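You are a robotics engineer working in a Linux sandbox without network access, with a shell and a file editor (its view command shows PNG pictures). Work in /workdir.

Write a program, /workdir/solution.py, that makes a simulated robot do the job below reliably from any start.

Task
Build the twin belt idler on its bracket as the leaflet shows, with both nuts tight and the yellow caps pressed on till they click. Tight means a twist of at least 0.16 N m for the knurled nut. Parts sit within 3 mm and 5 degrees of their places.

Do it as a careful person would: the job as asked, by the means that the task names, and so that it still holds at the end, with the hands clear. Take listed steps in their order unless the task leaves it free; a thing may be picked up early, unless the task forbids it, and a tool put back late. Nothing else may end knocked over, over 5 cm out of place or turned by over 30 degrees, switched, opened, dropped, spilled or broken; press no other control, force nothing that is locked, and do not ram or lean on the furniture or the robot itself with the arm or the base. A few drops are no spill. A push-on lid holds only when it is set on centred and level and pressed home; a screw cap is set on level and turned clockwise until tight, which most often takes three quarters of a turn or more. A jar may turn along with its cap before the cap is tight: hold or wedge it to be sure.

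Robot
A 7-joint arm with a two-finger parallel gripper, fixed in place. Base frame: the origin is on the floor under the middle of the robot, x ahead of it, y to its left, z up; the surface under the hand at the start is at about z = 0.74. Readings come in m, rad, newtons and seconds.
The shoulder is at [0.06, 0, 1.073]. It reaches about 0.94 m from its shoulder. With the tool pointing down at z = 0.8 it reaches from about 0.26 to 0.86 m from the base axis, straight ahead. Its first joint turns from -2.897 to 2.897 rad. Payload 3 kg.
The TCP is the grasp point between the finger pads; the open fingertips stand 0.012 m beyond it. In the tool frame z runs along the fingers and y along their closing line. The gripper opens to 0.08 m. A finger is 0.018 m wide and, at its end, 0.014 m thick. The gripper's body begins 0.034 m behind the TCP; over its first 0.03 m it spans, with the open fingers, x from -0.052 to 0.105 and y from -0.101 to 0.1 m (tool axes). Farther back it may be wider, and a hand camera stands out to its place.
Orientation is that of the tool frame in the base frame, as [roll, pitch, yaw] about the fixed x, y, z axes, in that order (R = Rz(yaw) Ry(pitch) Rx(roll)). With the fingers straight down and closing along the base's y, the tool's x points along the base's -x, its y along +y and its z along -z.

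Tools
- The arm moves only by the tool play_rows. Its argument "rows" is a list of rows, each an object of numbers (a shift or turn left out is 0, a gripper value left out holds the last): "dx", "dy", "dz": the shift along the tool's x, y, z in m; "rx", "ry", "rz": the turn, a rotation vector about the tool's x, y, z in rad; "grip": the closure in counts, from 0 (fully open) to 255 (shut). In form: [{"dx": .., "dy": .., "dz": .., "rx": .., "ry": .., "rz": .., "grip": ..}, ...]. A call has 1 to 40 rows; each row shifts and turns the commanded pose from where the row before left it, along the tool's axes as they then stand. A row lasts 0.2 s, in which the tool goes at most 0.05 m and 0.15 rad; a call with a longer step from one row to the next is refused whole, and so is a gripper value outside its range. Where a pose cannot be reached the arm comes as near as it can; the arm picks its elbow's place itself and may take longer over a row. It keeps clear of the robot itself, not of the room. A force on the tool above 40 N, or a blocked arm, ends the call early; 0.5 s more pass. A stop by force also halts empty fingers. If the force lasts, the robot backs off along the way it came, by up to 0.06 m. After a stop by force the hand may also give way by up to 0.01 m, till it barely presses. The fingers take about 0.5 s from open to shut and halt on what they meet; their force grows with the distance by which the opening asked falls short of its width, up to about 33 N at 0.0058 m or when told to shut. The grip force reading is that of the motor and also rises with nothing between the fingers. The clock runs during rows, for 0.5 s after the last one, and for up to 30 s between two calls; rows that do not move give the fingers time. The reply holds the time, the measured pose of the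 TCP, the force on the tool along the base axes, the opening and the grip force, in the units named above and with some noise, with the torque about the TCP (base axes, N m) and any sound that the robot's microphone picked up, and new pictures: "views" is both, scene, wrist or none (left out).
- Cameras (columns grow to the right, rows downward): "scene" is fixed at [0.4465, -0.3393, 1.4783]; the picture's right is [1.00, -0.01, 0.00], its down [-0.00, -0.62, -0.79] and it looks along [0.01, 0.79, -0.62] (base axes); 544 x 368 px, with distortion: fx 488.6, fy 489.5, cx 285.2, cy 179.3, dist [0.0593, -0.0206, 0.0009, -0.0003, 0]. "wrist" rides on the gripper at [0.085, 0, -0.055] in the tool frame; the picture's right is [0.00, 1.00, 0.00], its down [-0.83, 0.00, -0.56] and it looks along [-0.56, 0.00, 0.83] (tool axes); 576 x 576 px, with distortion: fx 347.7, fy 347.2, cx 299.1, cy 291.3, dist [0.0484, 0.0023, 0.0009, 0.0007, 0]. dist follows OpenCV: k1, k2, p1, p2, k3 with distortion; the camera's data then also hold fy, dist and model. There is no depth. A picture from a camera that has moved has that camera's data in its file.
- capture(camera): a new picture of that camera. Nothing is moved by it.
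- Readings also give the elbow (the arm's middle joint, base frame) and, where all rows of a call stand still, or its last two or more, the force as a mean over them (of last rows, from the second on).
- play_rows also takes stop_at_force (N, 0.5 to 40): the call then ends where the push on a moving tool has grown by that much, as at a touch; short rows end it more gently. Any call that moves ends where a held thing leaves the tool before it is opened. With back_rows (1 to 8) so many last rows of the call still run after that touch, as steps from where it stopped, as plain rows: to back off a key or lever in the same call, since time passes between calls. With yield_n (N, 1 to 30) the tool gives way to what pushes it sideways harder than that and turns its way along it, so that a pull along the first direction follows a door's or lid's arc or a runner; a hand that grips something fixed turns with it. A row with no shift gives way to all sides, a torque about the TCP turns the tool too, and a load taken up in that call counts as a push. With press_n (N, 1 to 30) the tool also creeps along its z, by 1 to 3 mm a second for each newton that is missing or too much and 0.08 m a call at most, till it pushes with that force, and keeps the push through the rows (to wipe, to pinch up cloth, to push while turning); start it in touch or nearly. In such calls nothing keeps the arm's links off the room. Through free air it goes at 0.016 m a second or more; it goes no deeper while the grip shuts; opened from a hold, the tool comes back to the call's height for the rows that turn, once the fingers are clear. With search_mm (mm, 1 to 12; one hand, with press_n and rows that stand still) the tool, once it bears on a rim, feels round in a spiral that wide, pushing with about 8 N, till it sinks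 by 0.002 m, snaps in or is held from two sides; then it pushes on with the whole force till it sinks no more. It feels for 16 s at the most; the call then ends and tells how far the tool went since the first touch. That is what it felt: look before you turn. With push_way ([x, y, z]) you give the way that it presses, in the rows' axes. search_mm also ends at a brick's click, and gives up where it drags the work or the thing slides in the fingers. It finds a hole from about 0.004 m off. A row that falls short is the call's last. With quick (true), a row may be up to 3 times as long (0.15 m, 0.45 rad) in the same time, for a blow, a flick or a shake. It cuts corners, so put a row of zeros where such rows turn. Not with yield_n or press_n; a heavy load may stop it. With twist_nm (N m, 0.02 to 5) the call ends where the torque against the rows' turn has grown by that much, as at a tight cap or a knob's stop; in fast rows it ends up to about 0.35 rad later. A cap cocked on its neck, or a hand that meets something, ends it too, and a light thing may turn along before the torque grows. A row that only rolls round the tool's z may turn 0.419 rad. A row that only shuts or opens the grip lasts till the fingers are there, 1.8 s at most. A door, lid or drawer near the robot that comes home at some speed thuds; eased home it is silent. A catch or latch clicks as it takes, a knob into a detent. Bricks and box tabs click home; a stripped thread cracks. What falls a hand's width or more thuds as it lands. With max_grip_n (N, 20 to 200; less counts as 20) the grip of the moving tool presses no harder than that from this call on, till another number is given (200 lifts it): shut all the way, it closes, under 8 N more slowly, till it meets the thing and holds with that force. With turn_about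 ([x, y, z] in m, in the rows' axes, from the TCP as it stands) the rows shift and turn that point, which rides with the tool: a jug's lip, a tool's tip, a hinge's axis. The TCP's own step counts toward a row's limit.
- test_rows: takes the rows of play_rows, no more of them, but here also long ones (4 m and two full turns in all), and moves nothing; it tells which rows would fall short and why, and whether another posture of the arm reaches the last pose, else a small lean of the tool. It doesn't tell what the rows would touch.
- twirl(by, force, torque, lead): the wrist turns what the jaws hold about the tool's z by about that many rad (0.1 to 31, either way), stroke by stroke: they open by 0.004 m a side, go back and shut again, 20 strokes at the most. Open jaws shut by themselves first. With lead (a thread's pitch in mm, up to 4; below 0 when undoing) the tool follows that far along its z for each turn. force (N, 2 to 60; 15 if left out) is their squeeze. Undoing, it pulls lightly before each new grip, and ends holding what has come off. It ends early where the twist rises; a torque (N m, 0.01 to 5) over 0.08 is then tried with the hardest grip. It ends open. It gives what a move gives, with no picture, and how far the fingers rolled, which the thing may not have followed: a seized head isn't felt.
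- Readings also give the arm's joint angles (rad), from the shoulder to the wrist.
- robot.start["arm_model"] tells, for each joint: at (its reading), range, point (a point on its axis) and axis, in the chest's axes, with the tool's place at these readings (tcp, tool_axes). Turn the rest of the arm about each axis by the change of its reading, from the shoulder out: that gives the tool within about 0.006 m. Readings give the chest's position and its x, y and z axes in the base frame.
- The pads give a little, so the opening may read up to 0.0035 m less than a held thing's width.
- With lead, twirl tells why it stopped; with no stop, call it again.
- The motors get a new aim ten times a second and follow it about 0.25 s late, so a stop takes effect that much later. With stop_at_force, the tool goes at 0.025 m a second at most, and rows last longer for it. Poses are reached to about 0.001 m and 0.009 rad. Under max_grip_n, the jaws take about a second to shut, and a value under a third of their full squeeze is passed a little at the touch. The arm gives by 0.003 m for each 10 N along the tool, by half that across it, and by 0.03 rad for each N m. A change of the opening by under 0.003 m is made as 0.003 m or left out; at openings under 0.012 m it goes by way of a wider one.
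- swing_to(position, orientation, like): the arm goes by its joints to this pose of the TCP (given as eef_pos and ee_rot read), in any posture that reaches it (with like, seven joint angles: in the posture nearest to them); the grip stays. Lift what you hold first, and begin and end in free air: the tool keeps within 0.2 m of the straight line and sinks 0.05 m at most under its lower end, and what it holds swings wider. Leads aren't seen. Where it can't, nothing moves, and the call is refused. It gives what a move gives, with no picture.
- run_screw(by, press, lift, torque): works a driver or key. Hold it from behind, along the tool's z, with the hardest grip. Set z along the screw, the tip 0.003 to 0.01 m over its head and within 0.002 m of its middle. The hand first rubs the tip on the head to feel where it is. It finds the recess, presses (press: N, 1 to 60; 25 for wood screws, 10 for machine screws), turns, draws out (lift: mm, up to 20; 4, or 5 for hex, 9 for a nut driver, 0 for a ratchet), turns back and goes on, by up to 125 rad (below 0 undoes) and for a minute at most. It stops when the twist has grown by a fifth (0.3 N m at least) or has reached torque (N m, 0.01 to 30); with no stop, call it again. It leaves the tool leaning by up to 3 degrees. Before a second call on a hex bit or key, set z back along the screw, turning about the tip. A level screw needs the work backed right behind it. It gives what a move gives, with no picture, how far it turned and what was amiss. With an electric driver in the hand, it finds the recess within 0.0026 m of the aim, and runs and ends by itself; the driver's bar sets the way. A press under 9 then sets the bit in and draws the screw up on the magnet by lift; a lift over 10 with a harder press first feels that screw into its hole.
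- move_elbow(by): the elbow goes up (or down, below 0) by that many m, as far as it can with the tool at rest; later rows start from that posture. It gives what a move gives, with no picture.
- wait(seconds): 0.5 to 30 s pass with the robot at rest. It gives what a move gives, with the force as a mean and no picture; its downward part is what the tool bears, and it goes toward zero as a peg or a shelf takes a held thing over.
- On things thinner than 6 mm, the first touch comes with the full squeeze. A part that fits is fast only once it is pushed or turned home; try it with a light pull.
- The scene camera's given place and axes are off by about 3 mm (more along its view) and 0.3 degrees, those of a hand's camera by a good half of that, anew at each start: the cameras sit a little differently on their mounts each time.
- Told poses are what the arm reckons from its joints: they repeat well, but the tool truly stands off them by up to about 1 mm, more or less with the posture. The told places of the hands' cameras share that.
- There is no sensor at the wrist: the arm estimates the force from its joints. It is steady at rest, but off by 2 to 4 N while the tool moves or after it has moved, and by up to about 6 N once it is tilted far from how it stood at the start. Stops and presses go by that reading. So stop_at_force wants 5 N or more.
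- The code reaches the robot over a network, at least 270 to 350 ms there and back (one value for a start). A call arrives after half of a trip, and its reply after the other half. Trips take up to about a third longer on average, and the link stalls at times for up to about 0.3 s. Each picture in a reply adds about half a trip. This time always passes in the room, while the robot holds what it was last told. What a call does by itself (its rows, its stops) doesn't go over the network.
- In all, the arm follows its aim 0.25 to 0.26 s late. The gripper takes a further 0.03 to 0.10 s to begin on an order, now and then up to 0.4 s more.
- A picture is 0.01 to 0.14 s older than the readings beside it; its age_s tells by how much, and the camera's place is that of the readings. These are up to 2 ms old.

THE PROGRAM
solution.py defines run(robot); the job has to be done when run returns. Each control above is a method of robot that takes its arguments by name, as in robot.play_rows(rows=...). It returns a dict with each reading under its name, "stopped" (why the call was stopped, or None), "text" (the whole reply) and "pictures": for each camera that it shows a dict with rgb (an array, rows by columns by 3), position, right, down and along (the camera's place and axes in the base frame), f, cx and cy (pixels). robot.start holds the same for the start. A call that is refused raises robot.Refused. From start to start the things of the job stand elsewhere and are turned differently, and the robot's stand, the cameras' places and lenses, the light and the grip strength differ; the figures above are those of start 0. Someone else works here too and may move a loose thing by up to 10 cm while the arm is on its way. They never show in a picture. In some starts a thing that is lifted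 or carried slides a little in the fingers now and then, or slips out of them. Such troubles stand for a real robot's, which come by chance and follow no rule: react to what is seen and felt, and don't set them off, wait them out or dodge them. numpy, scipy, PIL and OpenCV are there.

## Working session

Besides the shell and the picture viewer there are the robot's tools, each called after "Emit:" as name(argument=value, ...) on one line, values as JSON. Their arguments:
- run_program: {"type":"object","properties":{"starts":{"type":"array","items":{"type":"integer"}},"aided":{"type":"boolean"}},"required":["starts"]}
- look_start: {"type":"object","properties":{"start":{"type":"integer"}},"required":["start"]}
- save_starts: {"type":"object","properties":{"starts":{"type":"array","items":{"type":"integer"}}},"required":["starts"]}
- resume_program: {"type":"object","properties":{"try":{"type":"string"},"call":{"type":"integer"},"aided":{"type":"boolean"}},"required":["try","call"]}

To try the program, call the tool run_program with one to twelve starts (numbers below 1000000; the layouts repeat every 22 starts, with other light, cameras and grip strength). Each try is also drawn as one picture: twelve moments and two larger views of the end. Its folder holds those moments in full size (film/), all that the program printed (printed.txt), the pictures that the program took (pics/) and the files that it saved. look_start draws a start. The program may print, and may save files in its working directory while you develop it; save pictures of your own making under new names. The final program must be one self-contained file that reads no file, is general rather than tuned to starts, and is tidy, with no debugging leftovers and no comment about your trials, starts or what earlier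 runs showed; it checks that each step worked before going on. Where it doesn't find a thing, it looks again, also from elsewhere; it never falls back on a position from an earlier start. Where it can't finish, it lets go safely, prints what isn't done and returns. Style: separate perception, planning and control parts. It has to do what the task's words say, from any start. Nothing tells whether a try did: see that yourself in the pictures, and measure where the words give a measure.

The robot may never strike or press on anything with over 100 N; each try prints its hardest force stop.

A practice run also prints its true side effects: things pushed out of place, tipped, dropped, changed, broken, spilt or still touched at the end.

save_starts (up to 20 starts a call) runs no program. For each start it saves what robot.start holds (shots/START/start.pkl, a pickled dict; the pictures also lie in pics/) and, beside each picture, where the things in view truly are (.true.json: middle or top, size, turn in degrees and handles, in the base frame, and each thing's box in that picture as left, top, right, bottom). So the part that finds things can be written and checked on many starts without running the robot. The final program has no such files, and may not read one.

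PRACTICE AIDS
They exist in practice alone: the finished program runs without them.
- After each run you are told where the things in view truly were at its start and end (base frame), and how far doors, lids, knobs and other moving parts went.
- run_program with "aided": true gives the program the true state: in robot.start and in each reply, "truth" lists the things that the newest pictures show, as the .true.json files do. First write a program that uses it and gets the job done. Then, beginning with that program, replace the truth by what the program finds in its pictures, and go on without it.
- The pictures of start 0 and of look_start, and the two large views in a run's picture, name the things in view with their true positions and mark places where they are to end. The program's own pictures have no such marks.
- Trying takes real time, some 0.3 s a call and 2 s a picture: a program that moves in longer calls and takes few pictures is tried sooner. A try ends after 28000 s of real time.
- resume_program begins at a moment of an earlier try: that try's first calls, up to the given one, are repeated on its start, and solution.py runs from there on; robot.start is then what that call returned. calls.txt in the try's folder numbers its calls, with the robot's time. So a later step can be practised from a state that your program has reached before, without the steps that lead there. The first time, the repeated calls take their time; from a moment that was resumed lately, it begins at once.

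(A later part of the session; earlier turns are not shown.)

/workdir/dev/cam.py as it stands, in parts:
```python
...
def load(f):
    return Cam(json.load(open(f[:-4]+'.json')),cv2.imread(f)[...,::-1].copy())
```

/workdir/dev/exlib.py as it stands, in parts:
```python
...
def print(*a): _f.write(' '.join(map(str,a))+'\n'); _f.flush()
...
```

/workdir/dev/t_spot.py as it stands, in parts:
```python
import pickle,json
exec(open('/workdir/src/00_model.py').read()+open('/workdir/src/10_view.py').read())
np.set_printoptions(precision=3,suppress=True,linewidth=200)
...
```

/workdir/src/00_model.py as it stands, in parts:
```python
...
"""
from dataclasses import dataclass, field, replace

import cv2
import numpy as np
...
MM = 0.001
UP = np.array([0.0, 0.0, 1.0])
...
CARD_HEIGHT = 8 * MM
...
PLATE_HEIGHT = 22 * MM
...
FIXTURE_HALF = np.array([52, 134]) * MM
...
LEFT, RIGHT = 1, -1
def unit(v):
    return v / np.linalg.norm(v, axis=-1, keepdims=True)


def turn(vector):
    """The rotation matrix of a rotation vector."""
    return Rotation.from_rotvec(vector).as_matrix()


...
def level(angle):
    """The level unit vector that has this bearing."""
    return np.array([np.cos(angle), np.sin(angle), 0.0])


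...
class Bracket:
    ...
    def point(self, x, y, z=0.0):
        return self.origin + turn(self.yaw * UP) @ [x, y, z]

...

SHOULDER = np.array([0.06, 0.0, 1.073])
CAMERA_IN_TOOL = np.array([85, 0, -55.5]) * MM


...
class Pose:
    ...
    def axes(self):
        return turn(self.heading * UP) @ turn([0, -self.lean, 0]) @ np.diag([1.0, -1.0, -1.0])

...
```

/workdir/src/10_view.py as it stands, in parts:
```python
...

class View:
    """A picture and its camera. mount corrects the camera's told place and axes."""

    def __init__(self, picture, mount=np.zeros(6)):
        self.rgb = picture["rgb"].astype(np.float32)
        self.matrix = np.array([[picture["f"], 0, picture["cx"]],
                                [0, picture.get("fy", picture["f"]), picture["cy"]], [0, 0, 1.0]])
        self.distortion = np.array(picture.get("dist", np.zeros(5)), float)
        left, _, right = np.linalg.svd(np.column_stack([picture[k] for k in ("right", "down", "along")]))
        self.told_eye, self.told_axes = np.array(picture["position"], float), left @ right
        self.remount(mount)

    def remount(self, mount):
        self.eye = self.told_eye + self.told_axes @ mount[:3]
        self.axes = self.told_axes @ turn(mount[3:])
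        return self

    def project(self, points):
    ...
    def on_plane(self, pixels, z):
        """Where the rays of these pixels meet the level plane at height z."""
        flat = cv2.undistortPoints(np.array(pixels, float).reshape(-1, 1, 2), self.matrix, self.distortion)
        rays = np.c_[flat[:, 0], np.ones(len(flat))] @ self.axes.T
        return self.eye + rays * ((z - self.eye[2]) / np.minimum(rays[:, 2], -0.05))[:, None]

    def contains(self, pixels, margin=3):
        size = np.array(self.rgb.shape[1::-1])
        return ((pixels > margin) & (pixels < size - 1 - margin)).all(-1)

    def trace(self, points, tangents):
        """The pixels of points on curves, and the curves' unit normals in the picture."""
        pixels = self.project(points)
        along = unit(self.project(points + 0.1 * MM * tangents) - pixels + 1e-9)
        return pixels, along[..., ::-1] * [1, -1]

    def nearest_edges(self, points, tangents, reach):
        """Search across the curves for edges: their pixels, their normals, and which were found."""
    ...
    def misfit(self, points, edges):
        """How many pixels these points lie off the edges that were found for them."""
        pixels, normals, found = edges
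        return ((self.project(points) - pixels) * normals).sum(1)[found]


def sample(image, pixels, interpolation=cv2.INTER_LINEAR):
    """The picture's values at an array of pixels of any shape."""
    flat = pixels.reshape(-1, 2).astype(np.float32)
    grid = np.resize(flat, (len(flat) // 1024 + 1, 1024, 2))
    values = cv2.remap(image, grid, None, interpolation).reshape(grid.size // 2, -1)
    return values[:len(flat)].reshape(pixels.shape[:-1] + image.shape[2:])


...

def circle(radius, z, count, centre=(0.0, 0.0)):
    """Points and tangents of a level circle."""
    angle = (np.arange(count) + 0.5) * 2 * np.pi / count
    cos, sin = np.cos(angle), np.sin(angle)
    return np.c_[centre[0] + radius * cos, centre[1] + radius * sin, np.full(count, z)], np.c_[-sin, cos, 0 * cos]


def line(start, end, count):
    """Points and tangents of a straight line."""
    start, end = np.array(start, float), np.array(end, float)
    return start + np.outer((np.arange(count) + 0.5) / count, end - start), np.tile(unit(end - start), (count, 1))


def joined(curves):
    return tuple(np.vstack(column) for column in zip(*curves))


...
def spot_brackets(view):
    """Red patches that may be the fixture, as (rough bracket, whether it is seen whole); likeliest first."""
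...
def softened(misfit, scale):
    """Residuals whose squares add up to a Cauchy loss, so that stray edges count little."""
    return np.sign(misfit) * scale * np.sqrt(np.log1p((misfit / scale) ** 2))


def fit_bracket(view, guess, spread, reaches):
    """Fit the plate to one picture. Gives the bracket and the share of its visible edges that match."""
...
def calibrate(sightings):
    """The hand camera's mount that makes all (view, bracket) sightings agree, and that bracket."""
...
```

View /workdir/pics/a.png

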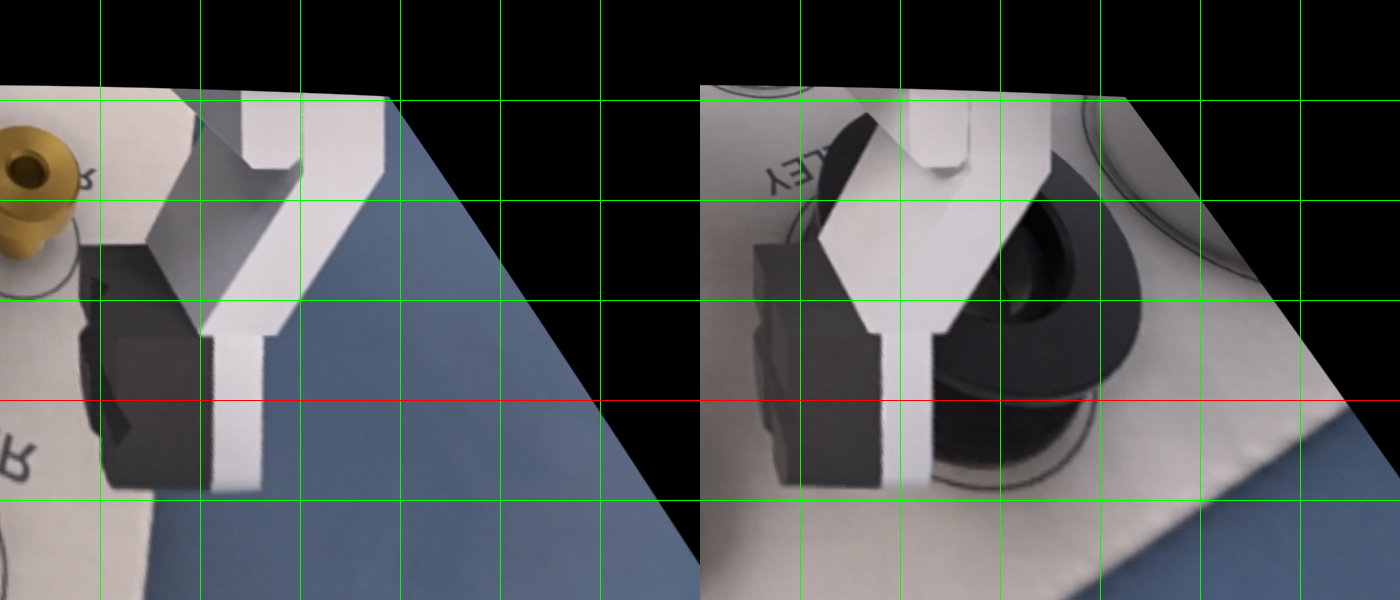

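```bash
cd /workdir && python3 - <<'EOF'
s=open('src/00_model.py').read()
s=s.replace('''SHOULDER = np.array([0.06, 0.0, 1.073])
CAMERA_IN_TOOL = np.array([85, 0, -55.5]) * MM
''','''@dataclass(frozen=True, eq=False)
class Kind:
    """A kind of round part, standing the right way up."""
    name: str
    colour: str
    drums: np.ndarray   # (radius, bottom, top) of each cylinder it is made of, from the foot up
    bore: float         # radius of the hole in its top
    hold: float         # height of the fingers' lowest edge above its foot
    seat: float         # height of its foot above the plate once it is fitted

    @property
    def height(self):
        return self.drums[-1, 2]

    @property
    def radius(self):
        return self.drums[:, 0].max()

    @property
    def width(self):
        """Its width where it is gripped."""
        return 2 * self.drums[-1, 0]


def kind_in_mm(name, colour, drums, bore, hold, seat):
    return Kind(name, colour, np.array(drums) * MM, bore * MM, hold * MM, seat * MM)


MOUNT = kind_in_mm("rubber mount", "black", [(9.3, 0, 12), (15, 12, 21)], bore=6.5, hold=10, seat=-12)
LINER = kind_in_mm("liner", "yellow", [(5.5, 0, 18), (11, 18, 26)], bore=3.8, hold=15, seat=-9)
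SPACER = kind_in_mm("spacer", "yellow", [(12, 0, 10)], bore=6.9, hold=2.5, seat=0)
BEARING = kind_in_mm("bearing", "red", [(16, 0, 10)], bore=6.9, hold=2.5, seat=10)
TUBE = kind_in_mm("tube", "steel", [(9, 0, 14)], bore=6.9, hold=4, seat=20)
PLAIN_PULLEY = kind_in_mm("plain pulley", "steel", [(28, 0, 32)], bore=17, hold=21, seat=11)
RIBBED_PULLEY = kind_in_mm("ribbed pulley", "black", [(26, 0, 28), (28, 28, 32)], bore=17, hold=21, seat=11)
SHIELD = kind_in_mm("shield", "steel", [(23, 0, 2), (12, 4, 10)], bore=6.9, hold=4.5, seat=44)
NUT = kind_in_mm("nut", "black", [(15, 0, 12)], bore=5.7, hold=3, seat=55)
CAP = kind_in_mm("cap", "yellow", [(9, 0, 15)], bore=0, hold=5, seat=66.5)
KINDS = (MOUNT, LINER, SPACER, BEARING, TUBE, PLAIN_PULLEY, RIBBED_PULLEY, SHIELD, NUT, CAP)

SHOULDER = np.array([0.06, 0.0, 1.073])
FULL_OPENING, FINGER_TIP, FINGER_HALF_WIDTH = 80 * MM, 12 * MM, 9 * MM


def bearing(point):
    """The bearing of a point from the shoulder."""
    return np.arctan2(point[1] - SHOULDER[1], point[0] - SHOULDER[0])


def finger_boxes(opening):
    """Both fingers as (low corner, high corner) boxes in the tool's frame."""
    one = np.array([[(-9, 0, -6), (9, 15, 12)], [(-10, 6, -15), (10, 22, -6)], [(-10, 10, -34), (10, 28, -15)]]) * MM
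    one = one + [0, opening / 2, 0]
    return np.vstack([one, np.sort(one * [1, -1, 1], axis=1)])


# The gripper's body, its plug, the camera, the camera's stalk and the wrist.
BODY_BOXES = np.array([[(-30, -101, -100), (30, 101, -34)], [(-53, -16, -81), (-29, 16, -44)],
                       [(73, -13, -84), (110, 13, -49)], [(30, -8, -100), (80, 8, -66)],
                       [(-50, -50, -300), (50, 50, -100)]]) * MM
''')
open('src/00_model.py','w').write(s)
s=open('src/10_view.py').read()
s=s.replace('''        self.remount(mount)

''','''        self.hidden = np.zeros(self.rgb.shape[:2], np.uint8)
        self.remount(mount)

''',1)
s=s.replace('''    def trace(self''','''    def hide(self, corners):
        """Mark what a convex body with these corners covers."""
        hull = cv2.convexHull(self.project(corners).round().astype(np.int32))
        cv2.fillConvexPoly(self.hidden, hull, 1)
        cv2.polylines(self.hidden, [hull], True, 1, 5)

    def hide_fingers(self, tcp, axes, opening):
        for box in finger_boxes(opening):
            self.hide(tcp + np.array(list(product(*box.T))) @ axes.T)

    def sees(self, points):
        pixels = self.project(points)
        return self.contains(pixels) & (sample(self.hidden, pixels, cv2.INTER_NEAREST) == 0)

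    def trace(self''')
open('src/10_view.py','w').write(s)
s=open('src/00_model.py').read()
s=s.replace("from dataclasses import dataclass, field, replace\n","from dataclasses import dataclass, field, replace\nfrom itertools import product\n")
open('src/00_model.py','w').write(s)
EOF
cat > dev/lib.py <<'EOF'
import pickle,glob,time,sys,os,numpy as np
np.set_printoptions(precision=2,suppress=True,linewidth=200)
exec(compile(''.join(open(f).read() for f in sorted(glob.glob('/workdir/src/*.py'))),'/workdir/solution.py','exec'))
def toolpose(r): return np.array(r['eef_pos']),Rotation.from_euler('xyz',r['ee_rot']).as_matrix()
def mkview(r,mount=np.zeros(6)):
    v=View(r['pictures']['wrist'],mount); v.hide_fingers(*toolpose(r),r['gripper_width']); return v
def montage(ims,cols,out='/workdir/pics/a.png'):
    h=max(i.shape[0] for i in ims); w=max(i.shape[1] for i in ims)
    M=np.zeros(((len(ims)+cols-1)//cols*h,cols*w,3),np.uint8)
    for k,i in enumerate(ims): M[k//cols*h:k//cols*h+i.shape[0],k%cols*w:k%cols*w+i.shape[1]]=i
    cv2.imwrite(out,M)
EOF
cat > dev/t_cal.py <<'EOF'
from lib import *
out={}
for f in sorted(glob.glob('runs/01[23]*/log.pkl')):
    L=pickle.load(open(f,'rb')); t=time.time()
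    V=[mkview(r) for r in L[1:6]]
    b=spot_brackets(V[0])[0][0]; S=[]; sh=[]
    for v in V:
        bb,s=fit_bracket(v,b,4*MM,(12,8,4,2.5)); S.append((v,bb)); sh.append(s)
        if v is V[0]: b=bb
    m,b,res=calibrate(S)
    d=[fit_bracket(v,b,2*MM,(2.5,))[0].origin-b.origin for v in V]
    print(f[5:16],np.array(sh),m*1e3,b.origin*1e3,'%.4f res %.2f'%(b.yaw,res),np.abs(d).max(0)*1e3,'%.1fs'%(time.time()-t))
    out[f]=(m,b.origin,b.yaw)
pickle.dump(out,open('dev/cal.pkl','wb'))
EOF
python3 dev/t_cal.py
```

```text
012_start23 [0.98 0.97 0.98 0.98 0.96] [ 0.14 -0.12 -0.05 -2.37  1.24 -0.93] [487.6  558.45 762.26] 0.7850 res 0.11 [0.12 0.1  0.15] 0.3s
012_start29 [0.98 0.96 0.97 0.98 0.95] [ 2.46 -0.69 -2.63 -1.7   2.62 -1.06] [486.99 558.59 761.93] 0.7840 res 0.14 [0.18 0.18 0.36] 0.4s
012_start43 [0.98 0.97 0.96 0.97 0.95] [ 0.69 -0.04  1.95  1.59 -0.26 -0.21] [487.88 558.82 762.39] 0.7821 res 0.18 [0.28 0.32 0.18] 0.3s
013_start44 [0.98 0.98 0.97 0.98 0.94] [-2.39  0.29 -2.14 -2.7  -2.63  1.88] [487.99 558.81 762.91] 0.7874 res 0.13 [0.25 0.17 0.23] 0.4s
013_start46 [0.98 0.96 0.98 0.98 0.95] [ 0.03 -1.54 -1.41 -2.02  0.13  0.49] [487.64 559.11 762.33] 0.7780 res 0.14 [0.42 0.34 0.15] 0.4s
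013_start47 [0.98 0.98 0.97 0.99 0.95] [-0.18  0.45 -5.72 -1.12  1.86  0.56] [487.85 558.82 762.45] 0.7865 res 0.12 [0.15 0.12 0.21] 0.3s
013_start49 [0.98 0.97 0.96 0.98 0.92] [ 0.24 -0.78  0.72  0.09  1.11 -1.18] [740.15  50.34 762.51] -0.0006 res 0.12 [0.04 0.09 0.1 ] 0.4s
013_start50 [0.98 0.97 0.96 0.98 0.96] [-0.62  1.16 -0.66 -2.23  2.47  0.04] [488.07 558.12 761.68] 0.7879 res 0.12 [0.1  0.21 0.48] 0.3s
013_start53 [0.98 0.97 0.98 0.97 0.96] [-1.08  0.24 -0.24  0.44  1.17  0.42] [740.02  49.8  762.48] 0.0004 res 0.13 [0.34 0.11 0.17] 0.4s
013_start55 [0.98 0.97 0.98 0.98 0.91] [-0.38 -0.22 -0.9   0.72 -5.06 -1.53] [487.13 557.74 761.07] 0.7833 res 0.14 [0.17 0.23 0.28] 0.4s
013_start57 [0.98 0.97 0.97 0.98 0.95] [ 0.83 -0.9  -0.27 -4.04 -0.55 -1.04] [487.92 558.99 763.16] 0.7838 res 0.17 [0.25 0.32 0.11] 0.4s
013_start59 [0.98 0.97 0.97 0.97 0.91] [-2.35 -0.88 -0.09  0.41  3.06  4.14] [487.79 558.66 762.79] 0.7884 res 0.12 [0.06 0.14 0.31] 0.6s
013_start61 [0.98 0.96 0.98 0.97 0.96] [-1.15 -0.11  1.05 -0.58  0.56  0.95] [487.88 559.07 762.92] 0.7883 res 0.11 [0.06 0.1  0.17] 0.4s
013_start63 [0.98 0.98 0.98 0.97 0.97] [ 1.72  0.74  0.12 -0.43  2.03  0.21] [488.01 558.55 762.67] 0.7885 res 0.13 [0.14 0.11 0.36] 0.3s
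013_start65 [0.98 0.97 0.96 0.99 0.96] [-0.05  0.49 -3.5  -0.5   2.81  0.38] [488.62 558.62 762.28] 0.7848 res 0.11 [0.13 0.09 0.2 ] 0.4s
```

```bash
cd /workdir && cat >> dev/lib.py <<'EOF'
NAMES={'rubber mount':MOUNT,'mount liner':LINER,'spacer ring':SPACER,'ball bearing':BEARING,'distance tube':TUBE,'plain pulley':PLAIN_PULLEY,'ribbed pulley':RIBBED_PULLEY,'dust shield':SHIELD,'knurled nut':NUT,'thread cap':CAP}
def truth(r,L):
    T=[(NAMES[k['name']],np.array(k['centre'])) for k in r['truth'] if k['name'] in NAMES and NAMES[k['name']] not in (NUT,CAP)]
    sh=[k for k in L[0]['truth'] if k['name']=='dust shield']; p=[k for k in L[0]['truth'] if k['name']=='plain pulley'][0]; l=[k for k in L[0]['truth'] if k['name']=='mount liner'][0]
    u=unit((np.array(l['centre'])-p['centre'])*[1,1,0]); w=np.cross(UP,u); o=np.array(sh[0]['centre'])
    for k,a in ((NUT,-.0117),(NUT,.052),(CAP,.115),(CAP,.170)): T.append((k,o+a*u-.074*w))
    return T
def data():
    C=pickle.load(open('/workdir/dev/cal.pkl','rb'))
    for f in C:
        m,o,y=C[f]; yield f[5:16],pickle.load(open(f,'rb')),m,Bracket(o,y)
EOF
cat > dev/t_col.py <<'EOF'
from lib import *
S={}; ims=[]
for name,L,m,b in data():
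    ims.append(cv2.resize(L[17 if len(L)>30 else 14]['pictures']['wrist']['rgb'][::-1,::-1,::-1],None,fx=.62,fy=.62,interpolation=cv2.INTER_AREA))
    for r in L:
        t=r.get('tags',{}).get('kind')
        if t not in('survey','hover','down'): continue
        v=mkview(r,m); white=np.percentile(v.rgb.mean(2),97); S.setdefault('white',[]).append([white,0,0,0])
        for k,c in truth(r,L):
            P=circle((k.width/2+k.bore)/2,b.table_z+CARD_HEIGHT+k.height,24,c[:2])[0]
            if v.sees(P).all():
                col=np.median(sample(v.rgb,v.project(P)),0); S.setdefault(k.name,[]).append([col.mean(),col.mean()/white,col[0]/col[1],col[2]/col[1]])
        P=b.point(-.1,.1,-.022)[None]
        if v.sees(P).all(): col=sample(v.rgb,v.project(P))[0]; S.setdefault('table',[]).append([col.mean(),col.mean()/white,col[0]/col[1],col[2]/col[1]])
for k,a in S.items(): print('%14s'%k,len(a),*np.percentile(a,[1,50,99],axis=0).T)
montage(ims,5)
EOF
python3 dev/t_col.py
```

```text
         white 304 [145.08 199.   250.64] [0. 0. 0.] [0. 0. 0.] [0. 0. 0.]
        spacer 104 [ 67.87 102.98 147.31] [0.42 0.52 0.66] [1.14 1.24 1.31] [0.38 0.45 0.52]
       bearing 234 [ 41.6   85.15 107.12] [0.24 0.43 0.51] [2.3  2.81 3.49] [0.67 0.8  0.93]
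          tube 158 [ 77.06 128.78 218.53] [0.49 0.67 1.03] [0.97 1.04 1.09] [0.9  0.98 1.06]
  rubber mount 127 [26.41 44.6  57.08] [0.16 0.23 0.26] [0.97 1.06 1.13] [0.93 1.03 1.13]
         table 24 [ 85.34  96.31 119.82] [0.45 0.49 0.56] [0.75 0.83 0.86] [1.16 1.27 1.36]
  plain pulley 71 [102.51 124.62 166.01] [0.49 0.61 0.69] [0.97 1.05 1.09] [0.87 0.98 1.06]
        shield 154 [103.46 184.92 247.85] [0.61 0.88 1.11] [0.97 1.04 1.08] [0.91 1.01 1.1 ]
         liner 125 [ 86.18 122.08 236.69] [0.4  0.58 1.17] [1.   1.28 1.35] [0.42 0.49 0.94]
 ribbed pulley 67 [31.55 45.69 64.59] [0.17 0.22 0.29] [0.96 1.06 1.12] [0.92 1.02 1.15]
           nut 101 [ 27.98  53.33 124.21] [0.16 0.25 0.55] [0.96 1.04 1.1 ] [0.97 1.08 1.2 ]
           cap 63 [160.23 205.22 248.67] [0.78 0.92 1.04] [1.   1.07 1.15] [0.72 0.95 1.03]
```

View /workdir/pics/a.png

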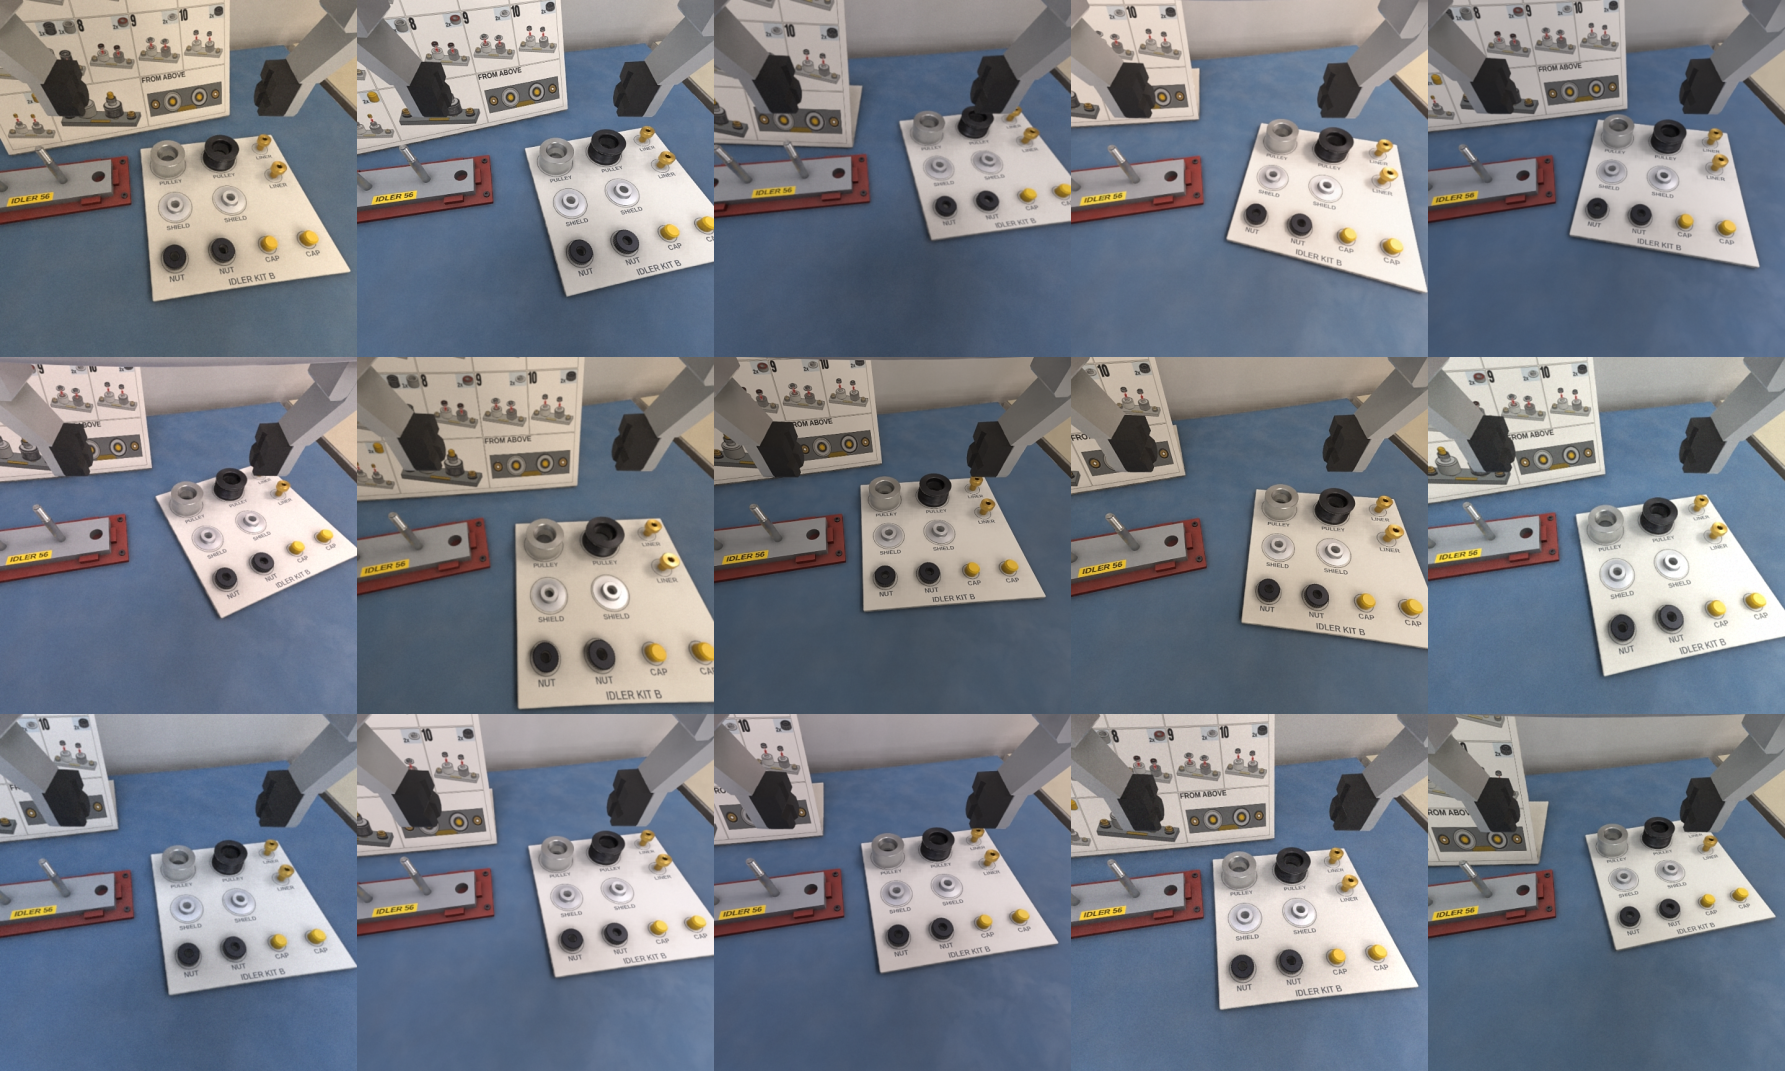

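```bash
cd /workdir && sed -i "s/u=unit((np.array(l\['centre'\])-p\['centre'\])\*\[1,1,0\])/u=level(np.radians(p['yaw']))/" dev/lib.py && python3 - <<'EOF'
s=open('/workdir/src/10_view.py').read()
s=s.replace('''        self.rgb = picture["rgb"].astype(np.float32)
''','''        self.rgb = picture["rgb"].astype(np.float32)
        self.rgb *= WHITE / max(np.percentile(self.rgb.mean(2), 97), 60.0)
''')
s=s.replace('''class View:''','''WHITE = 200.0


class View:''')
s=s.replace('''def circle(radius''','''def is_black(rgb):
    return rgb.max(-1) < 0.42 * WHITE


def is_steel(rgb):
    return (rgb.min(-1) > 0.3 * WHITE) & (rgb.max(-1) < 1.35 * rgb.min(-1))


COLOURS = {"red": is_red, "yellow": is_yellow, "black": is_black, "steel": is_steel}


def circle(radius''')
open('/workdir/src/10_view.py','w').write(s)
EOF
cat > src/20_parts.py <<'EOF'


# ----- the leaflet -----------------------------------------------------------

def find_leaflet(views, bracket):
    """The leaflet's foot is the line behind the bracket along which the table gives way to white paper."""
    cell, reach = 4 * MM, 0.45
    along, behind = np.arange(-reach, reach, cell), np.arange(0.04, 0.3, cell)
    span, best = round(LEAFLET_WIDTH / cell), (0.0, None)
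    for yaw in bracket.yaw + np.radians(np.arange(-30, 31)):
        grid = (bracket.point(0, 0, -PLATE_HEIGHT) + behind[:, None, None] * level(yaw)
                + along[:, None] * level(yaw + np.pi / 2))
        votes, looks = 0.0, 1e-6
        for view in views:
            paper, seen = sample(view.rgb, view.project(grid))[..., 0] > 0.58 * WHITE, view.sees(grid)
            seen = seen[2:] & seen[:-2]
            votes, looks = votes + (seen & paper[2:] & ~paper[:-2]), looks + seen
        share = cv2.blur(votes / looks, (span, 1), borderType=cv2.BORDER_CONSTANT)
        i, j = np.unravel_index(share.argmax(), share.shape)
        if share[i, j] > best[0]:
            best = share[i, j], Leaflet(grid[i + 1, j], yaw)
    return best[1] if best[0] > 0.5 else None


# ----- the loose parts -------------------------------------------------------

CHAMFER, SEAL_RADII, CAP_TAPER = 0.3 * MM, (8.7 * MM, 13.8 * MM), 2.2 * MM


def top_rings(kind):
    """The radii of the circles that show on a part's top, the outermost first."""
    if kind is CAP:
        return [kind.radius - CAP_TAPER]
    return [kind.width / 2 - CHAMFER, *(SEAL_RADII if kind is BEARING else ()), kind.bore]


def part_outline(kind, eye):
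    """The edges of a part that an eye sees, all in the part's own frame."""
    curves = [circle(radius, kind.height, 40) for radius in top_rings(kind)]
    distance, towards = np.hypot(*eye[:2]), np.arctan2(eye[1], eye[0])
    for radius, bottom, top in kind.drums:
        top -= CAP_TAPER if kind is CAP else 0
        curves.append(circle(radius, bottom + CHAMFER, 40) if top - bottom > 3 * MM else circle(radius, top, 0))
        if top < kind.height:
            curves.append(circle(radius, top, 40))
        if distance > radius and top - bottom > 5 * MM:
            for side in (LEFT, RIGHT):
                flank = radius * level(towards + side * np.arccos(radius / distance))
                curves.append(line(flank + bottom * UP, flank + top * UP, 5))
    points, tangents = joined(curves)
    rays = unit(eye - points)
    covered = np.zeros(len(points), bool)
    for along in np.arange(1, 60, 1.5) * MM:
        on_ray = points + along * rays
        for radius, bottom, top in kind.drums:
            covered |= (np.hypot(*on_ray[:, :2].T) < radius - 0.2 * MM) & (on_ray[:, 2] > bottom) & (on_ray[:, 2] < top)
    return points[~covered], tangents[~covered]


def part_face(kind):
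    """Points on a part's top that have its colour."""
    return circle((kind.width / 2 + kind.bore) / 2, kind.height, 24)[0]


def fit_part(views, part, spread, reaches):
    """Fit an upright part to pictures; spread tells how far it may be off along each axis."""
    outlines = [part_outline(part.kind, view.eye - part.foot) for view in views]
    step, foot = np.zeros(3), part.foot
    for reach in reaches:
        measured = []
        for view, (points, tangents) in zip(views, outlines):
            seen = view.sees(foot + points)
            if seen.mean() > 0.5:
                measured.append((view, points[seen], view.nearest_edges(foot + points[seen], tangents[seen], reach)))
        if not measured:
            return replace(part, score=0.0)

        def residuals(step):
            misfits = [view.misfit(part.foot + step * spread + points, edges) for view, points, edges in measured]
            return np.r_[softened(np.concatenate(misfits), reach / 4), step]

        step = least_squares(residuals, step).x
        foot = part.foot + step * spread
    return Part(part.kind, foot, np.mean([likeness(view, part.kind, foot) for view, _, _ in measured]))


def likeness(view, kind, foot, axes=np.eye(3)):
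    """How well the picture's edges and colour bear out such a part, from 0 to 1."""
    points, tangents = part_outline(kind, (view.eye - foot) @ axes)
    points, tangents, face = foot + points @ axes.T, tangents @ axes.T, foot + part_face(kind) @ axes.T
    seen, face = view.sees(points), face[view.sees(face)]
    if seen.mean() < 0.5 or len(face) < 6:
        return 0.0
    pixels, normals = view.trace(points[seen], tangents[seen])
    agreement = (sample(view.grain, pixels) * doubled(normals[:, 0], normals[:, 1])).sum(1).mean()
    return max(agreement, 0.0) * min(1.0, COLOURS[kind.colour](sample(view.rgb, view.project(face))).mean() / 0.5)


def doubled(x, y):
    """Vectors with twice the angle, so that an edge counts the same whichever side is the darker."""
    return np.stack([x * x - y * y, 2 * x * y], -1)


def edge_grain(rgb):
    """The doubled direction of the edge at each pixel; its length goes from 0 to 1 with the edge's contrast."""
    tone = cv2.GaussianBlur(np.sqrt(rgb), (0, 0), 0.8)
    dx, dy = (cv2.Scharr(tone, cv2.CV_32F, *order) / 32 for order in ((1, 0), (0, 1)))
    return doubled(dx, dy).sum(2) / ((dx * dx + dy * dy).sum(2) + 0.03)[..., None]


def spot_tops(view, kind, floor):
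    """The places on a floor at that height where the picture shows rings like those on this kind's top."""
    cell = 1.0 * MM
    middle = view.on_plane([view.matrix[:2, 2]], floor)[0]
    reach = min(0.3, 1.3 * (view.eye[2] - floor))
    ticks = np.arange(-reach, reach, cell)
    feet = middle + np.stack([*np.meshgrid(ticks, ticks), np.zeros((len(ticks),) * 2)], -1)
    pixels = view.project(feet + kind.height * UP)
    plan = sample(view.rgb, pixels)
    grain = edge_grain(plan) * view.contains(pixels)[..., None]
    half = round(kind.width / 2 / cell) + 2
    x, y = np.meshgrid(*[np.arange(-half, half + 1.0)] * 2)
    distance = np.hypot(x, y) + 1e-6

    def around(image, radius, weight=1.0):
        ring = np.maximum(0, 1 - abs(distance - radius / cell))
        return cv2.filter2D(image.astype(np.float32), -1, ring * weight / ring.sum())

    radial = doubled(x / distance, y / distance)
    radii = [kind.radius - 0.5 * MM] if kind is CAP else top_rings(kind)
    score = np.mean([sum(around(grain[..., i], radius, radial[..., i]) for i in (0, 1)) for radius in radii], 0)
    score *= np.minimum(1, around(COLOURS[kind.colour](plan), (kind.width / 2 + kind.bore) / 2) / 0.5)
    peaks = (score == cv2.dilate(score, np.ones((9, 9)))) & (score > 0.2)
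    return feet[peaks][np.argsort(-score[peaks])[:8]]


def find_parts(views, floors, kinds=KINDS):
    """The upright parts in these pictures. Where two claim the same pixels, the better match has them."""
    claims = [fit_part(views, Part(kind, foot), np.array([3, 3, 0.3]) * MM, (3, 2))
              for view in views for kind in kinds for floor in floors for foot in spot_tops(view, kind, floor)]
    parts = []
    for claim in sorted(claims, key=lambda part: -part.score):
        if claim.score > LEAST_LIKENESS and not any(overlap(views, claim, part) for part in parts):
            parts.append(claim)
    return parts


LEAST_LIKENESS = 0.15


def overlap(views, claim, part):
    """Whether the claim's top lies within the part, as one of the views sees it."""
    body = part.foot + part.kind.surface
    top = claim.foot + claim.kind.height * UP
    for view in views:
        hull = cv2.convexHull(view.project(body).astype(np.float32))
        if view.sees(top[None])[0] and cv2.pointPolygonTest(hull, tuple(map(float, view.project(top))), False) > 0:
            return True
    return np.linalg.norm((claim.foot - part.foot)[:2]) < 0.8 * (claim.kind.radius + part.kind.radius)
EOF
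python3 - <<'EOF'
s=open('/workdir/src/00_model.py').read()
s=s.replace('''        return 2 * self.drums[-1, 0]

''','''        return 2 * self.drums[-1, 0]

    @cached_property
    def surface(self):
        """Points all over its sides."""
        return np.vstack([drum_surface(*drum) for drum in self.drums])


def drum_surface(radius, bottom, top):
    heights = np.linspace(bottom, top, 2 + int((top - bottom) / (8 * MM)))
    return np.array([radius * level(angle) + z * UP for z in heights for angle in np.arange(16) * np.pi / 8])

''')
s=s.replace('''SHOULDER = np''','''
@dataclass(frozen=True, eq=False)
class Part:
    kind: Kind
    foot: np.ndarray    # the middle of its underside
    score: float = 1.0  # how well pictures bear it out


LEAFLET_WIDTH, LEAFLET_HEIGHT, LEAFLET_SLOPE = 0.43, 0.28, 0.33


@dataclass(frozen=True)
class Leaflet:
    foot: np.ndarray    # the middle of its lower edge
    yaw: float          # the bearing it leans back to


SHOULDER = np''')
s=s.replace("from itertools","from functools import cached_property\nfrom itertools")
open('/workdir/src/00_model.py','w').write(s)
s=open('/workdir/src/10_view.py').read()
s=s.replace('''    def remount(self''','''    @cached_property
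    def grain(self):
        return edge_grain(self.rgb)

    def remount(self''')
open('/workdir/src/10_view.py','w').write(s)
EOF
cat > dev/t_find.py <<'EOF'
from lib import *
S={}
for name,L,m,b in data():
    R=[r for r in L if r.get('tags',{}).get('kind')=='survey']; V=[mkview(r,m) for r in R]
    t=time.time(); lf=find_leaflet([mkview(L[1],m),V[0],V[2]],b); t1=time.time()-t
    out=[]
    for i in (0,2):
        t=time.time(); P=find_parts(V[i:i+2],[b.table_z+CARD_HEIGHT]); T=truth(R[i],L); n=0
        for p in P:
            d=min((np.linalg.norm((c-p.foot)[:2]) for k,c in T if k is p.kind))
            if d<.004: S.setdefault(p.kind.name,[]).append((p.score,d*1e3)); n+=1
            else: out.append('%s %.2f%s'%(p.kind.name,p.score,'L' if lf and (p.foot-lf.foot)@level(lf.yaw)>0 else ''))
        out.append(n)
    print(name,lf and ((lf.foot-b.origin)@turn(b.yaw*UP)*1e3)[:2].round(),lf and round(np.degrees(lf.yaw-b.yaw)),'%.1f %.1fs'%(t1,time.time()-t),out)
for k,a in S.items(): print('%14s'%k,len(a),*np.percentile(a,[0,50,100],axis=0).T)
EOF
python3 dev/t_find.py
```

```text
012_start23 [ 108. -144.] 6 0.4 8.0s ['tube 0.60L', 'spacer 0.43', 'tube 0.41L', 'tube 0.39', 'bearing 0.37', 'bearing 0.36', 'liner 0.36', 'shield 0.35', 'cap 0.27', 'bearing 0.26', 'bearing 0.25', 10, 'rubber mount 0.89', 'cap 0.55L', 'tube 0.49L', 'tube 0.46L', 'nut 0.42L', 'bearing 0.39', 'bearing 0.38', 'liner 0.37L', 'spacer 0.36L', 'liner 0.36', 'tube 0.32', 'shield 0.31', 'liner 0.27L', 'cap 0.25L', 'bearing 0.25', 'spacer 0.21L', 9]
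012_start29 [ 124. -106.] 8 0.3 8.3s ['spacer 0.42', 'tube 0.41L', 'tube 0.38', 'bearing 0.36', 'bearing 0.34', 'cap 0.34', 'liner 0.32', 'shield 0.30', 'bearing 0.24', 'rubber mount 0.15', 10, 'cap 0.57L', 'spacer 0.50L', 'tube 0.44L', 'tube 0.40', 'bearing 0.39', 'bearing 0.39', 'tube 0.39', 'spacer 0.37', 'nut 0.36L', 'nut 0.35L', 'spacer 0.34L', 'liner 0.33', 'shield 0.29', 'bearing 0.26', 10]
012_start43 [102.  97.] -8 0.3 7.8s ['cap 0.56L', 'tube 0.54L', 'cap 0.48L', 'cap 0.46L', 'cap 0.42', 'tube 0.40', 'bearing 0.39', 'shield 0.38', 'bearing 0.35', 'rubber mount 0.33L', 'spacer 0.32', 'tube 0.31', 'bearing 0.28', 'rubber mount 0.21L', 'ribbed pulley 0.17L', 10, 'cap 0.69L', 'cap 0.56L', 'tube 0.51L', 'cap 0.43', 'tube 0.42', 'tube 0.41', 'bearing 0.39', 'bearing 0.37', 'bearing 0.36', 'shield 0.34', 'liner 0.30', 'bearing 0.25', 'ribbed pulley 0.21L', 'bearing 0.17', 10]
013_start44 [166.  75.] -4 0.3 7.2s ['cap 0.58L', 'tube 0.56L', 'cap 0.49L', 'spacer 0.44', 'liner 0.43L', 'cap 0.38', 'shield 0.38', 'tube 0.37', 'bearing 0.33', 'bearing 0.32', 'liner 0.26', 'bearing 0.25', 10, 'spacer 0.68L', 'spacer 0.49L', 'spacer 0.41', 'bearing 0.39', 'bearing 0.38', 'nut 0.38', 'spacer 0.36', 'bearing 0.22', 10]
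013_start46 [154. -95.] 1 0.3 7.4s ['tube 0.50L', 'spacer 0.43', 'shield 0.39', 'cap 0.38', 'bearing 0.35', 'bearing 0.34', 'tube 0.34', 'bearing 0.26', 'liner 0.25', 'ribbed pulley 0.20', 10, 'nut 0.68L', 'cap 0.54L', 'spacer 0.50L', 'tube 0.45L', 'bearing 0.41', 'spacer 0.40', 'spacer 0.38L', 'bearing 0.36', 'rubber mount 0.34L', 'shield 0.34', 'liner 0.33', 'bearing 0.26', 'cap 0.24L', 10]
013_start47 [180.   4.] -2 0.3 7.8s ['tube 0.54L', 'spacer 0.45', 'liner 0.38', 'bearing 0.37', 'tube 0.37', 'shield 0.37', 'bearing 0.32', 'rubber mount 0.30L', 'bearing 0.26', 'cap 0.21', 'nut 0.21', 'spacer 0.20L', 10, 'nut 0.59L', 'spacer 0.47', 'cap 0.45L', 'bearing 0.40', 'bearing 0.40', 'tube 0.38', 'liner 0.36', 'shield 0.36', 'bearing 0.25', 10]
013_start49 [ 122. -122.] -7 0.3 8.3s ['cap 0.62L', 'tube 0.46L', 'cap 0.41', 'spacer 0.40', 'tube 0.40', 'tube 0.39', 'bearing 0.36', 'bearing 0.35', 'bearing 0.21', 'rubber mount 0.21L', 'ribbed pulley 0.15', 10, 'rubber mount 0.85', 'cap 0.55L', 'nut 0.52L', 'spacer 0.42', 'nut 0.41L', 'tube 0.38', 'liner 0.38L', 'spacer 0.38L', 'bearing 0.38', 'bearing 0.37', 'tube 0.36', 'liner 0.32', 'liner 0.29L', 'bearing 0.23', 'tube 0.20L', 9]
013_start50 [174. -25.] 3 0.3 7.6s ['spacer 0.42', 'cap 0.38', 'bearing 0.36', 'shield 0.35', 'tube 0.35', 'bearing 0.35', 'cap 0.29', 'bearing 0.23', 'ribbed pulley 0.21L', 10, 'nut 0.66L', 'nut 0.66L', 'spacer 0.44', 'bearing 0.41', 'cap 0.41', 'bearing 0.38', 'tube 0.37', 'rubber mount 0.32L', 'shield 0.30', 'bearing 0.25', 'spacer 0.23L', 'tube 0.18', 'ribbed pulley 0.16', 10]
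013_start53 [165.  88.] 2 0.3 7.1s ['cap 0.60L', 'tube 0.52L', 'cap 0.49L', 'liner 0.46L', 'tube 0.42L', 'spacer 0.36', 'liner 0.36', 'bearing 0.35', 'bearing 0.32', 'shield 0.31', 'shield 0.30', 'liner 0.30L', 'tube 0.27L', 'ribbed pulley 0.21', 'bearing 0.20', 'rubber mount 0.16', 10, 'cap 0.48L', 'spacer 0.42', 'tube 0.39', 'bearing 0.39', 'rubber mount 0.39L', 'bearing 0.37', 'nut 0.34', 'liner 0.34', 'bearing 0.24', 10]
013_start55 [124. -39.] 5 0.3 7.5s ['tube 0.51L', 'spacer 0.46L', 'spacer 0.45', 'cap 0.39', 'bearing 0.36', 'shield 0.35', 'bearing 0.34', 'spacer 0.30', 'bearing 0.26', 'ribbed pulley 0.22L', 'cap 0.21L', 10, 'rubber mount 0.94', 'nut 0.72L', 'nut 0.72L', 'spacer 0.49L', 'bearing 0.42', 'bearing 0.37', 'liner 0.35', 'shield 0.34', 'liner 0.25L', 'bearing 0.24', 9]
013_start57 [165.  92.] 2 0.3 7.4s ['tube 0.56L', 'cap 0.48L', 'spacer 0.45', 'cap 0.44L', 'cap 0.40', 'shield 0.37', 'liner 0.37L', 'tube 0.34', 'bearing 0.34', 'bearing 0.32', 'spacer 0.30', 'bearing 0.26', 'spacer 0.24L', 10, 'nut 0.48L', 'spacer 0.43', 'bearing 0.39', 'tube 0.38', 'nut 0.34', 'bearing 0.34', 'spacer 0.32', 'bearing 0.27', 'bearing 0.25', 'bearing 0.17', 10]
013_start59 [117.  56.] -1 0.3 7.9s ['cap 0.55L', 'tube 0.53L', 'cap 0.53L', 'liner 0.46L', 'spacer 0.45', 'shield 0.39', 'cap 0.39L', 'cap 0.36', 'bearing 0.35', 'bearing 0.34', 'ribbed pulley 0.30L', 'rubber mount 0.30L', 'shield 0.29', 'bearing 0.24', 10, 'nut 0.71L', 'cap 0.50L', 'tube 0.41', 'spacer 0.40', 'bearing 0.39', 'bearing 0.37', 'tube 0.36', 'shield 0.35', 'liner 0.32', 'bearing 0.24', 'rubber mount 0.21L', 10]Traceback (most recent call last):
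  File "/workdir/dev/t_find.py", line 10, in <module>
    d=min((np.linalg.norm((c-p.foot)[:2]) for k,c in T if k is p.kind))
ValueError: min() iterable argument is empty
```

```bash
cd /workdir && python3 - <<'EOF'
s=open('src/20_parts.py').read()
i=s.index('def spot_tops'); j=s.index('LEAST_LIKENESS = ')
s=s[:i]+'''def spot_tops(view, kinds, floor):
    """(kind, pixel) for each place where the picture shows the rings and the colour of that kind's top."""
    cell = (view.eye[2] - floor) / 280
    ticks = np.arange(-320, 320) * cell
    grid = view.on_plane([view.matrix[:2, 2]], floor) + np.dstack([*np.meshgrid(ticks, ticks), 0 * np.outer(ticks, ticks)])
    pixels = view.project(grid)
    plan = sample(view.rgb, pixels)
    grain = edge_grain(plan) * view.sees(grid)[..., None]

    def along_ring(image, radius, weight=lambda x, y: 1.0):
        x, y = np.meshgrid(*[np.arange(-round(radius) - 2, round(radius) + 3.0)] * 2)
        ring = np.maximum(0, 1 - abs(np.hypot(x, y) - radius))
        return cv2.filter2D(image.astype(np.float32), -1, ring * weight(x / radius, y / radius) / ring.sum())

    def roundness(radius):
        return sum(along_ring(grain[..., i], radius, lambda x, y: doubled(x, y)[..., i]) for i in (0, 1))

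    spots = []
    for kind in kinds:
        scale = (view.eye[2] - floor) / (view.eye[2] - floor - kind.height) / cell
        radii = [kind.radius - 0.5 * MM] if kind is CAP else top_rings(kind)
        colour = along_ring(COLOURS[kind.colour](plan), scale * (kind.width / 2 + kind.bore) / 2)
        score = np.mean([roundness(scale * radius) for radius in radii], 0) * np.minimum(1, 2 * colour)
        peaks = (score == cv2.dilate(score, np.ones((15, 15)))) & (score > 0.3)
        spots += [(kind, pixel) for pixel in pixels[peaks][np.argsort(-score[peaks])[:10]]]
    return spots


def find_parts(views, floors, kinds=KINDS):
    """The upright parts in these pictures. Where two claim the same pixels, the better match has them."""
    claims = []
    for view in views:
        for (kind, pixel), floor in product(spot_tops(view, kinds, floors[0]), floors):
            foot = view.on_plane([pixel], floor + kind.height)[0] - kind.height * UP
            known = any(claim.kind is kind and np.linalg.norm(claim.foot - foot) < 2 * MM for claim in claims)
            if not known and likeness(view, kind, foot) > 0.3:
                claims.append(fit_part(views, Part(kind, foot), np.array([3, 3, 0.3]) * MM, (3, 2)))
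    parts = []
    for claim in sorted(claims, key=lambda part: -part.score):
        if claim.score > LEAST_LIKENESS and not any(overlap(views, claim, part) for part in parts):
            parts.append(claim)
    return parts


'''+s[j:].replace("0.15\n","0.3\n",1)
s=s.replace('''    covered = np.zeros(len(points), bool)
    for along in np.arange(1, 60, 1.5) * MM:
        on_ray = points + along * rays
        for radius, bottom, top in kind.drums:
            covered |= (np.hypot(*on_ray[:, :2].T) < radius - 0.2 * MM) & (on_ray[:, 2] > bottom) & (on_ray[:, 2] < top)
''','''    x, y, z = (points + np.arange(1, 60, 1.5)[:, None, None] * MM * rays).T
    covered = np.any([(np.hypot(x, y) < radius - 0.2 * MM) & (z > bottom) & (z < top)
                      for radius, bottom, top in kind.drums], (0, 2))
''')
s=s.replace('''    return Part(part.kind, foot, np.mean([likeness(view, part.kind, foot) for view, _, _ in measured]))''','''    scores = [likeness(view, part.kind, foot) for view, _, _ in measured]
    return Part(part.kind, foot, np.mean(scores), len(scores))''')
open('src/20_parts.py','w').write(s)
s=open('src/00_model.py').read()
s=s.replace('''    score: float = 1.0  # how well pictures bear it out
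''','''    score: float = 1.0  # how well pictures bear it out
    looks: int = 0      # how many pictures show it
''')
open('src/00_model.py','w').write(s)
s=open('dev/t_find.py').read()
s=s.replace("d=min((np.linalg.norm((c-p.foot)[:2]) for k,c in T if k is p.kind))","d=min([1]+[np.linalg.norm((c-p.foot)[:2]) for k,c in truth(L[0],L) if k is p.kind])")
s=s.replace("else: out.append('%s %.2f%s'%(p.kind.name,p.score,'L' if lf and (p.foot-lf.foot)@level(lf.yaw)>0 else ''))","elif (p.foot-lf.foot)@level(lf.yaw)<0 and (abs((p.foot-b.origin)@turn(b.yaw*UP))[:2]>FIXTURE_HALF).any(): out.append('%s %.2f/%d'%(p.kind.name,p.score,p.looks))")
s=s.replace("(p.score,d*1e3)","(p.score,d*1e3,p.looks)")
open('dev/t_find.py','w').write(s)
EOF
python3 dev/t_find.py
```

```text
012_start23 [ 108. -144.] 6 0.3 6.4s [10, 'rubber mount 0.89/1', 9]
012_start29 [ 124. -106.] 8 0.3 5.9s [10, 10]
012_start43 [102.  97.] -8 0.3 5.3s ['tube 0.31/1', 10, 10]
013_start44 [166.  75.] -4 0.3 4.9s [10, 10]
013_start46 [154. -95.] 1 0.3 6.3s [10, 'cap 0.68/2', 9]
013_start47 [180.   4.] -2 0.3 5.3s [10, 10]
013_start49 [ 122. -122.] -7 0.3 6.3s [10, 'rubber mount 0.85/1', 9]
013_start50 [174. -25.] 3 0.3 5.1s [10, 'tube 0.36/1', 10]
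013_start53 [165.  88.] 2 0.3 5.3s [10, 10]
013_start55 [124. -39.] 5 0.3 5.6s [10, 'rubber mount 0.94/1', 9]
013_start57 [165.  92.] 2 0.4 5.2s [10, 10]
013_start59 [117.  56.] -1 0.3 5.6s [10, 10]
013_start61 [152. 101.] -2 0.3 5.3s [10, 'tube 0.39/1', 10]
013_start63 [119. -84.] -1 0.4 6.0s ['tube 0.36/1', 10, 'rubber mount 0.92/1', 9]
013_start65 [106.  96.] -8 0.3 5.1s [10, 10]
  rubber mount 30 [0.84 0.88 0.92] [0.04 0.58 1.77] [2. 2. 2.]
        spacer 30 [0.8  0.86 0.92] [0.17 0.62 1.41] [1. 2. 2.]
       bearing 60 [0.8  0.83 0.87] [0.09 0.65 2.13] [2. 2. 2.]
          tube 30 [0.52 0.67 0.8 ] [0.17 0.89 3.54] [2. 2. 2.]
           cap 29 [0.79 0.85 0.89] [0.33 1.06 2.53] [1. 2. 2.]
           nut 26 [0.72 0.83 0.92] [0.07 1.03 1.89] [1. 2. 2.]
         liner 30 [0.69 0.77 0.85] [0.2  0.69 1.71] [1. 2. 2.]
 ribbed pulley 15 [0.71 0.75 0.8 ] [0.43 1.6  2.58] [2. 2. 2.]
        shield 30 [0.66 0.72 0.79] [0.15 0.68 1.7 ] [2. 2. 2.]
  plain pulley 15 [0.6  0.63 0.68] [0.19 0.96 2.14] [2. 2. 2.]
```

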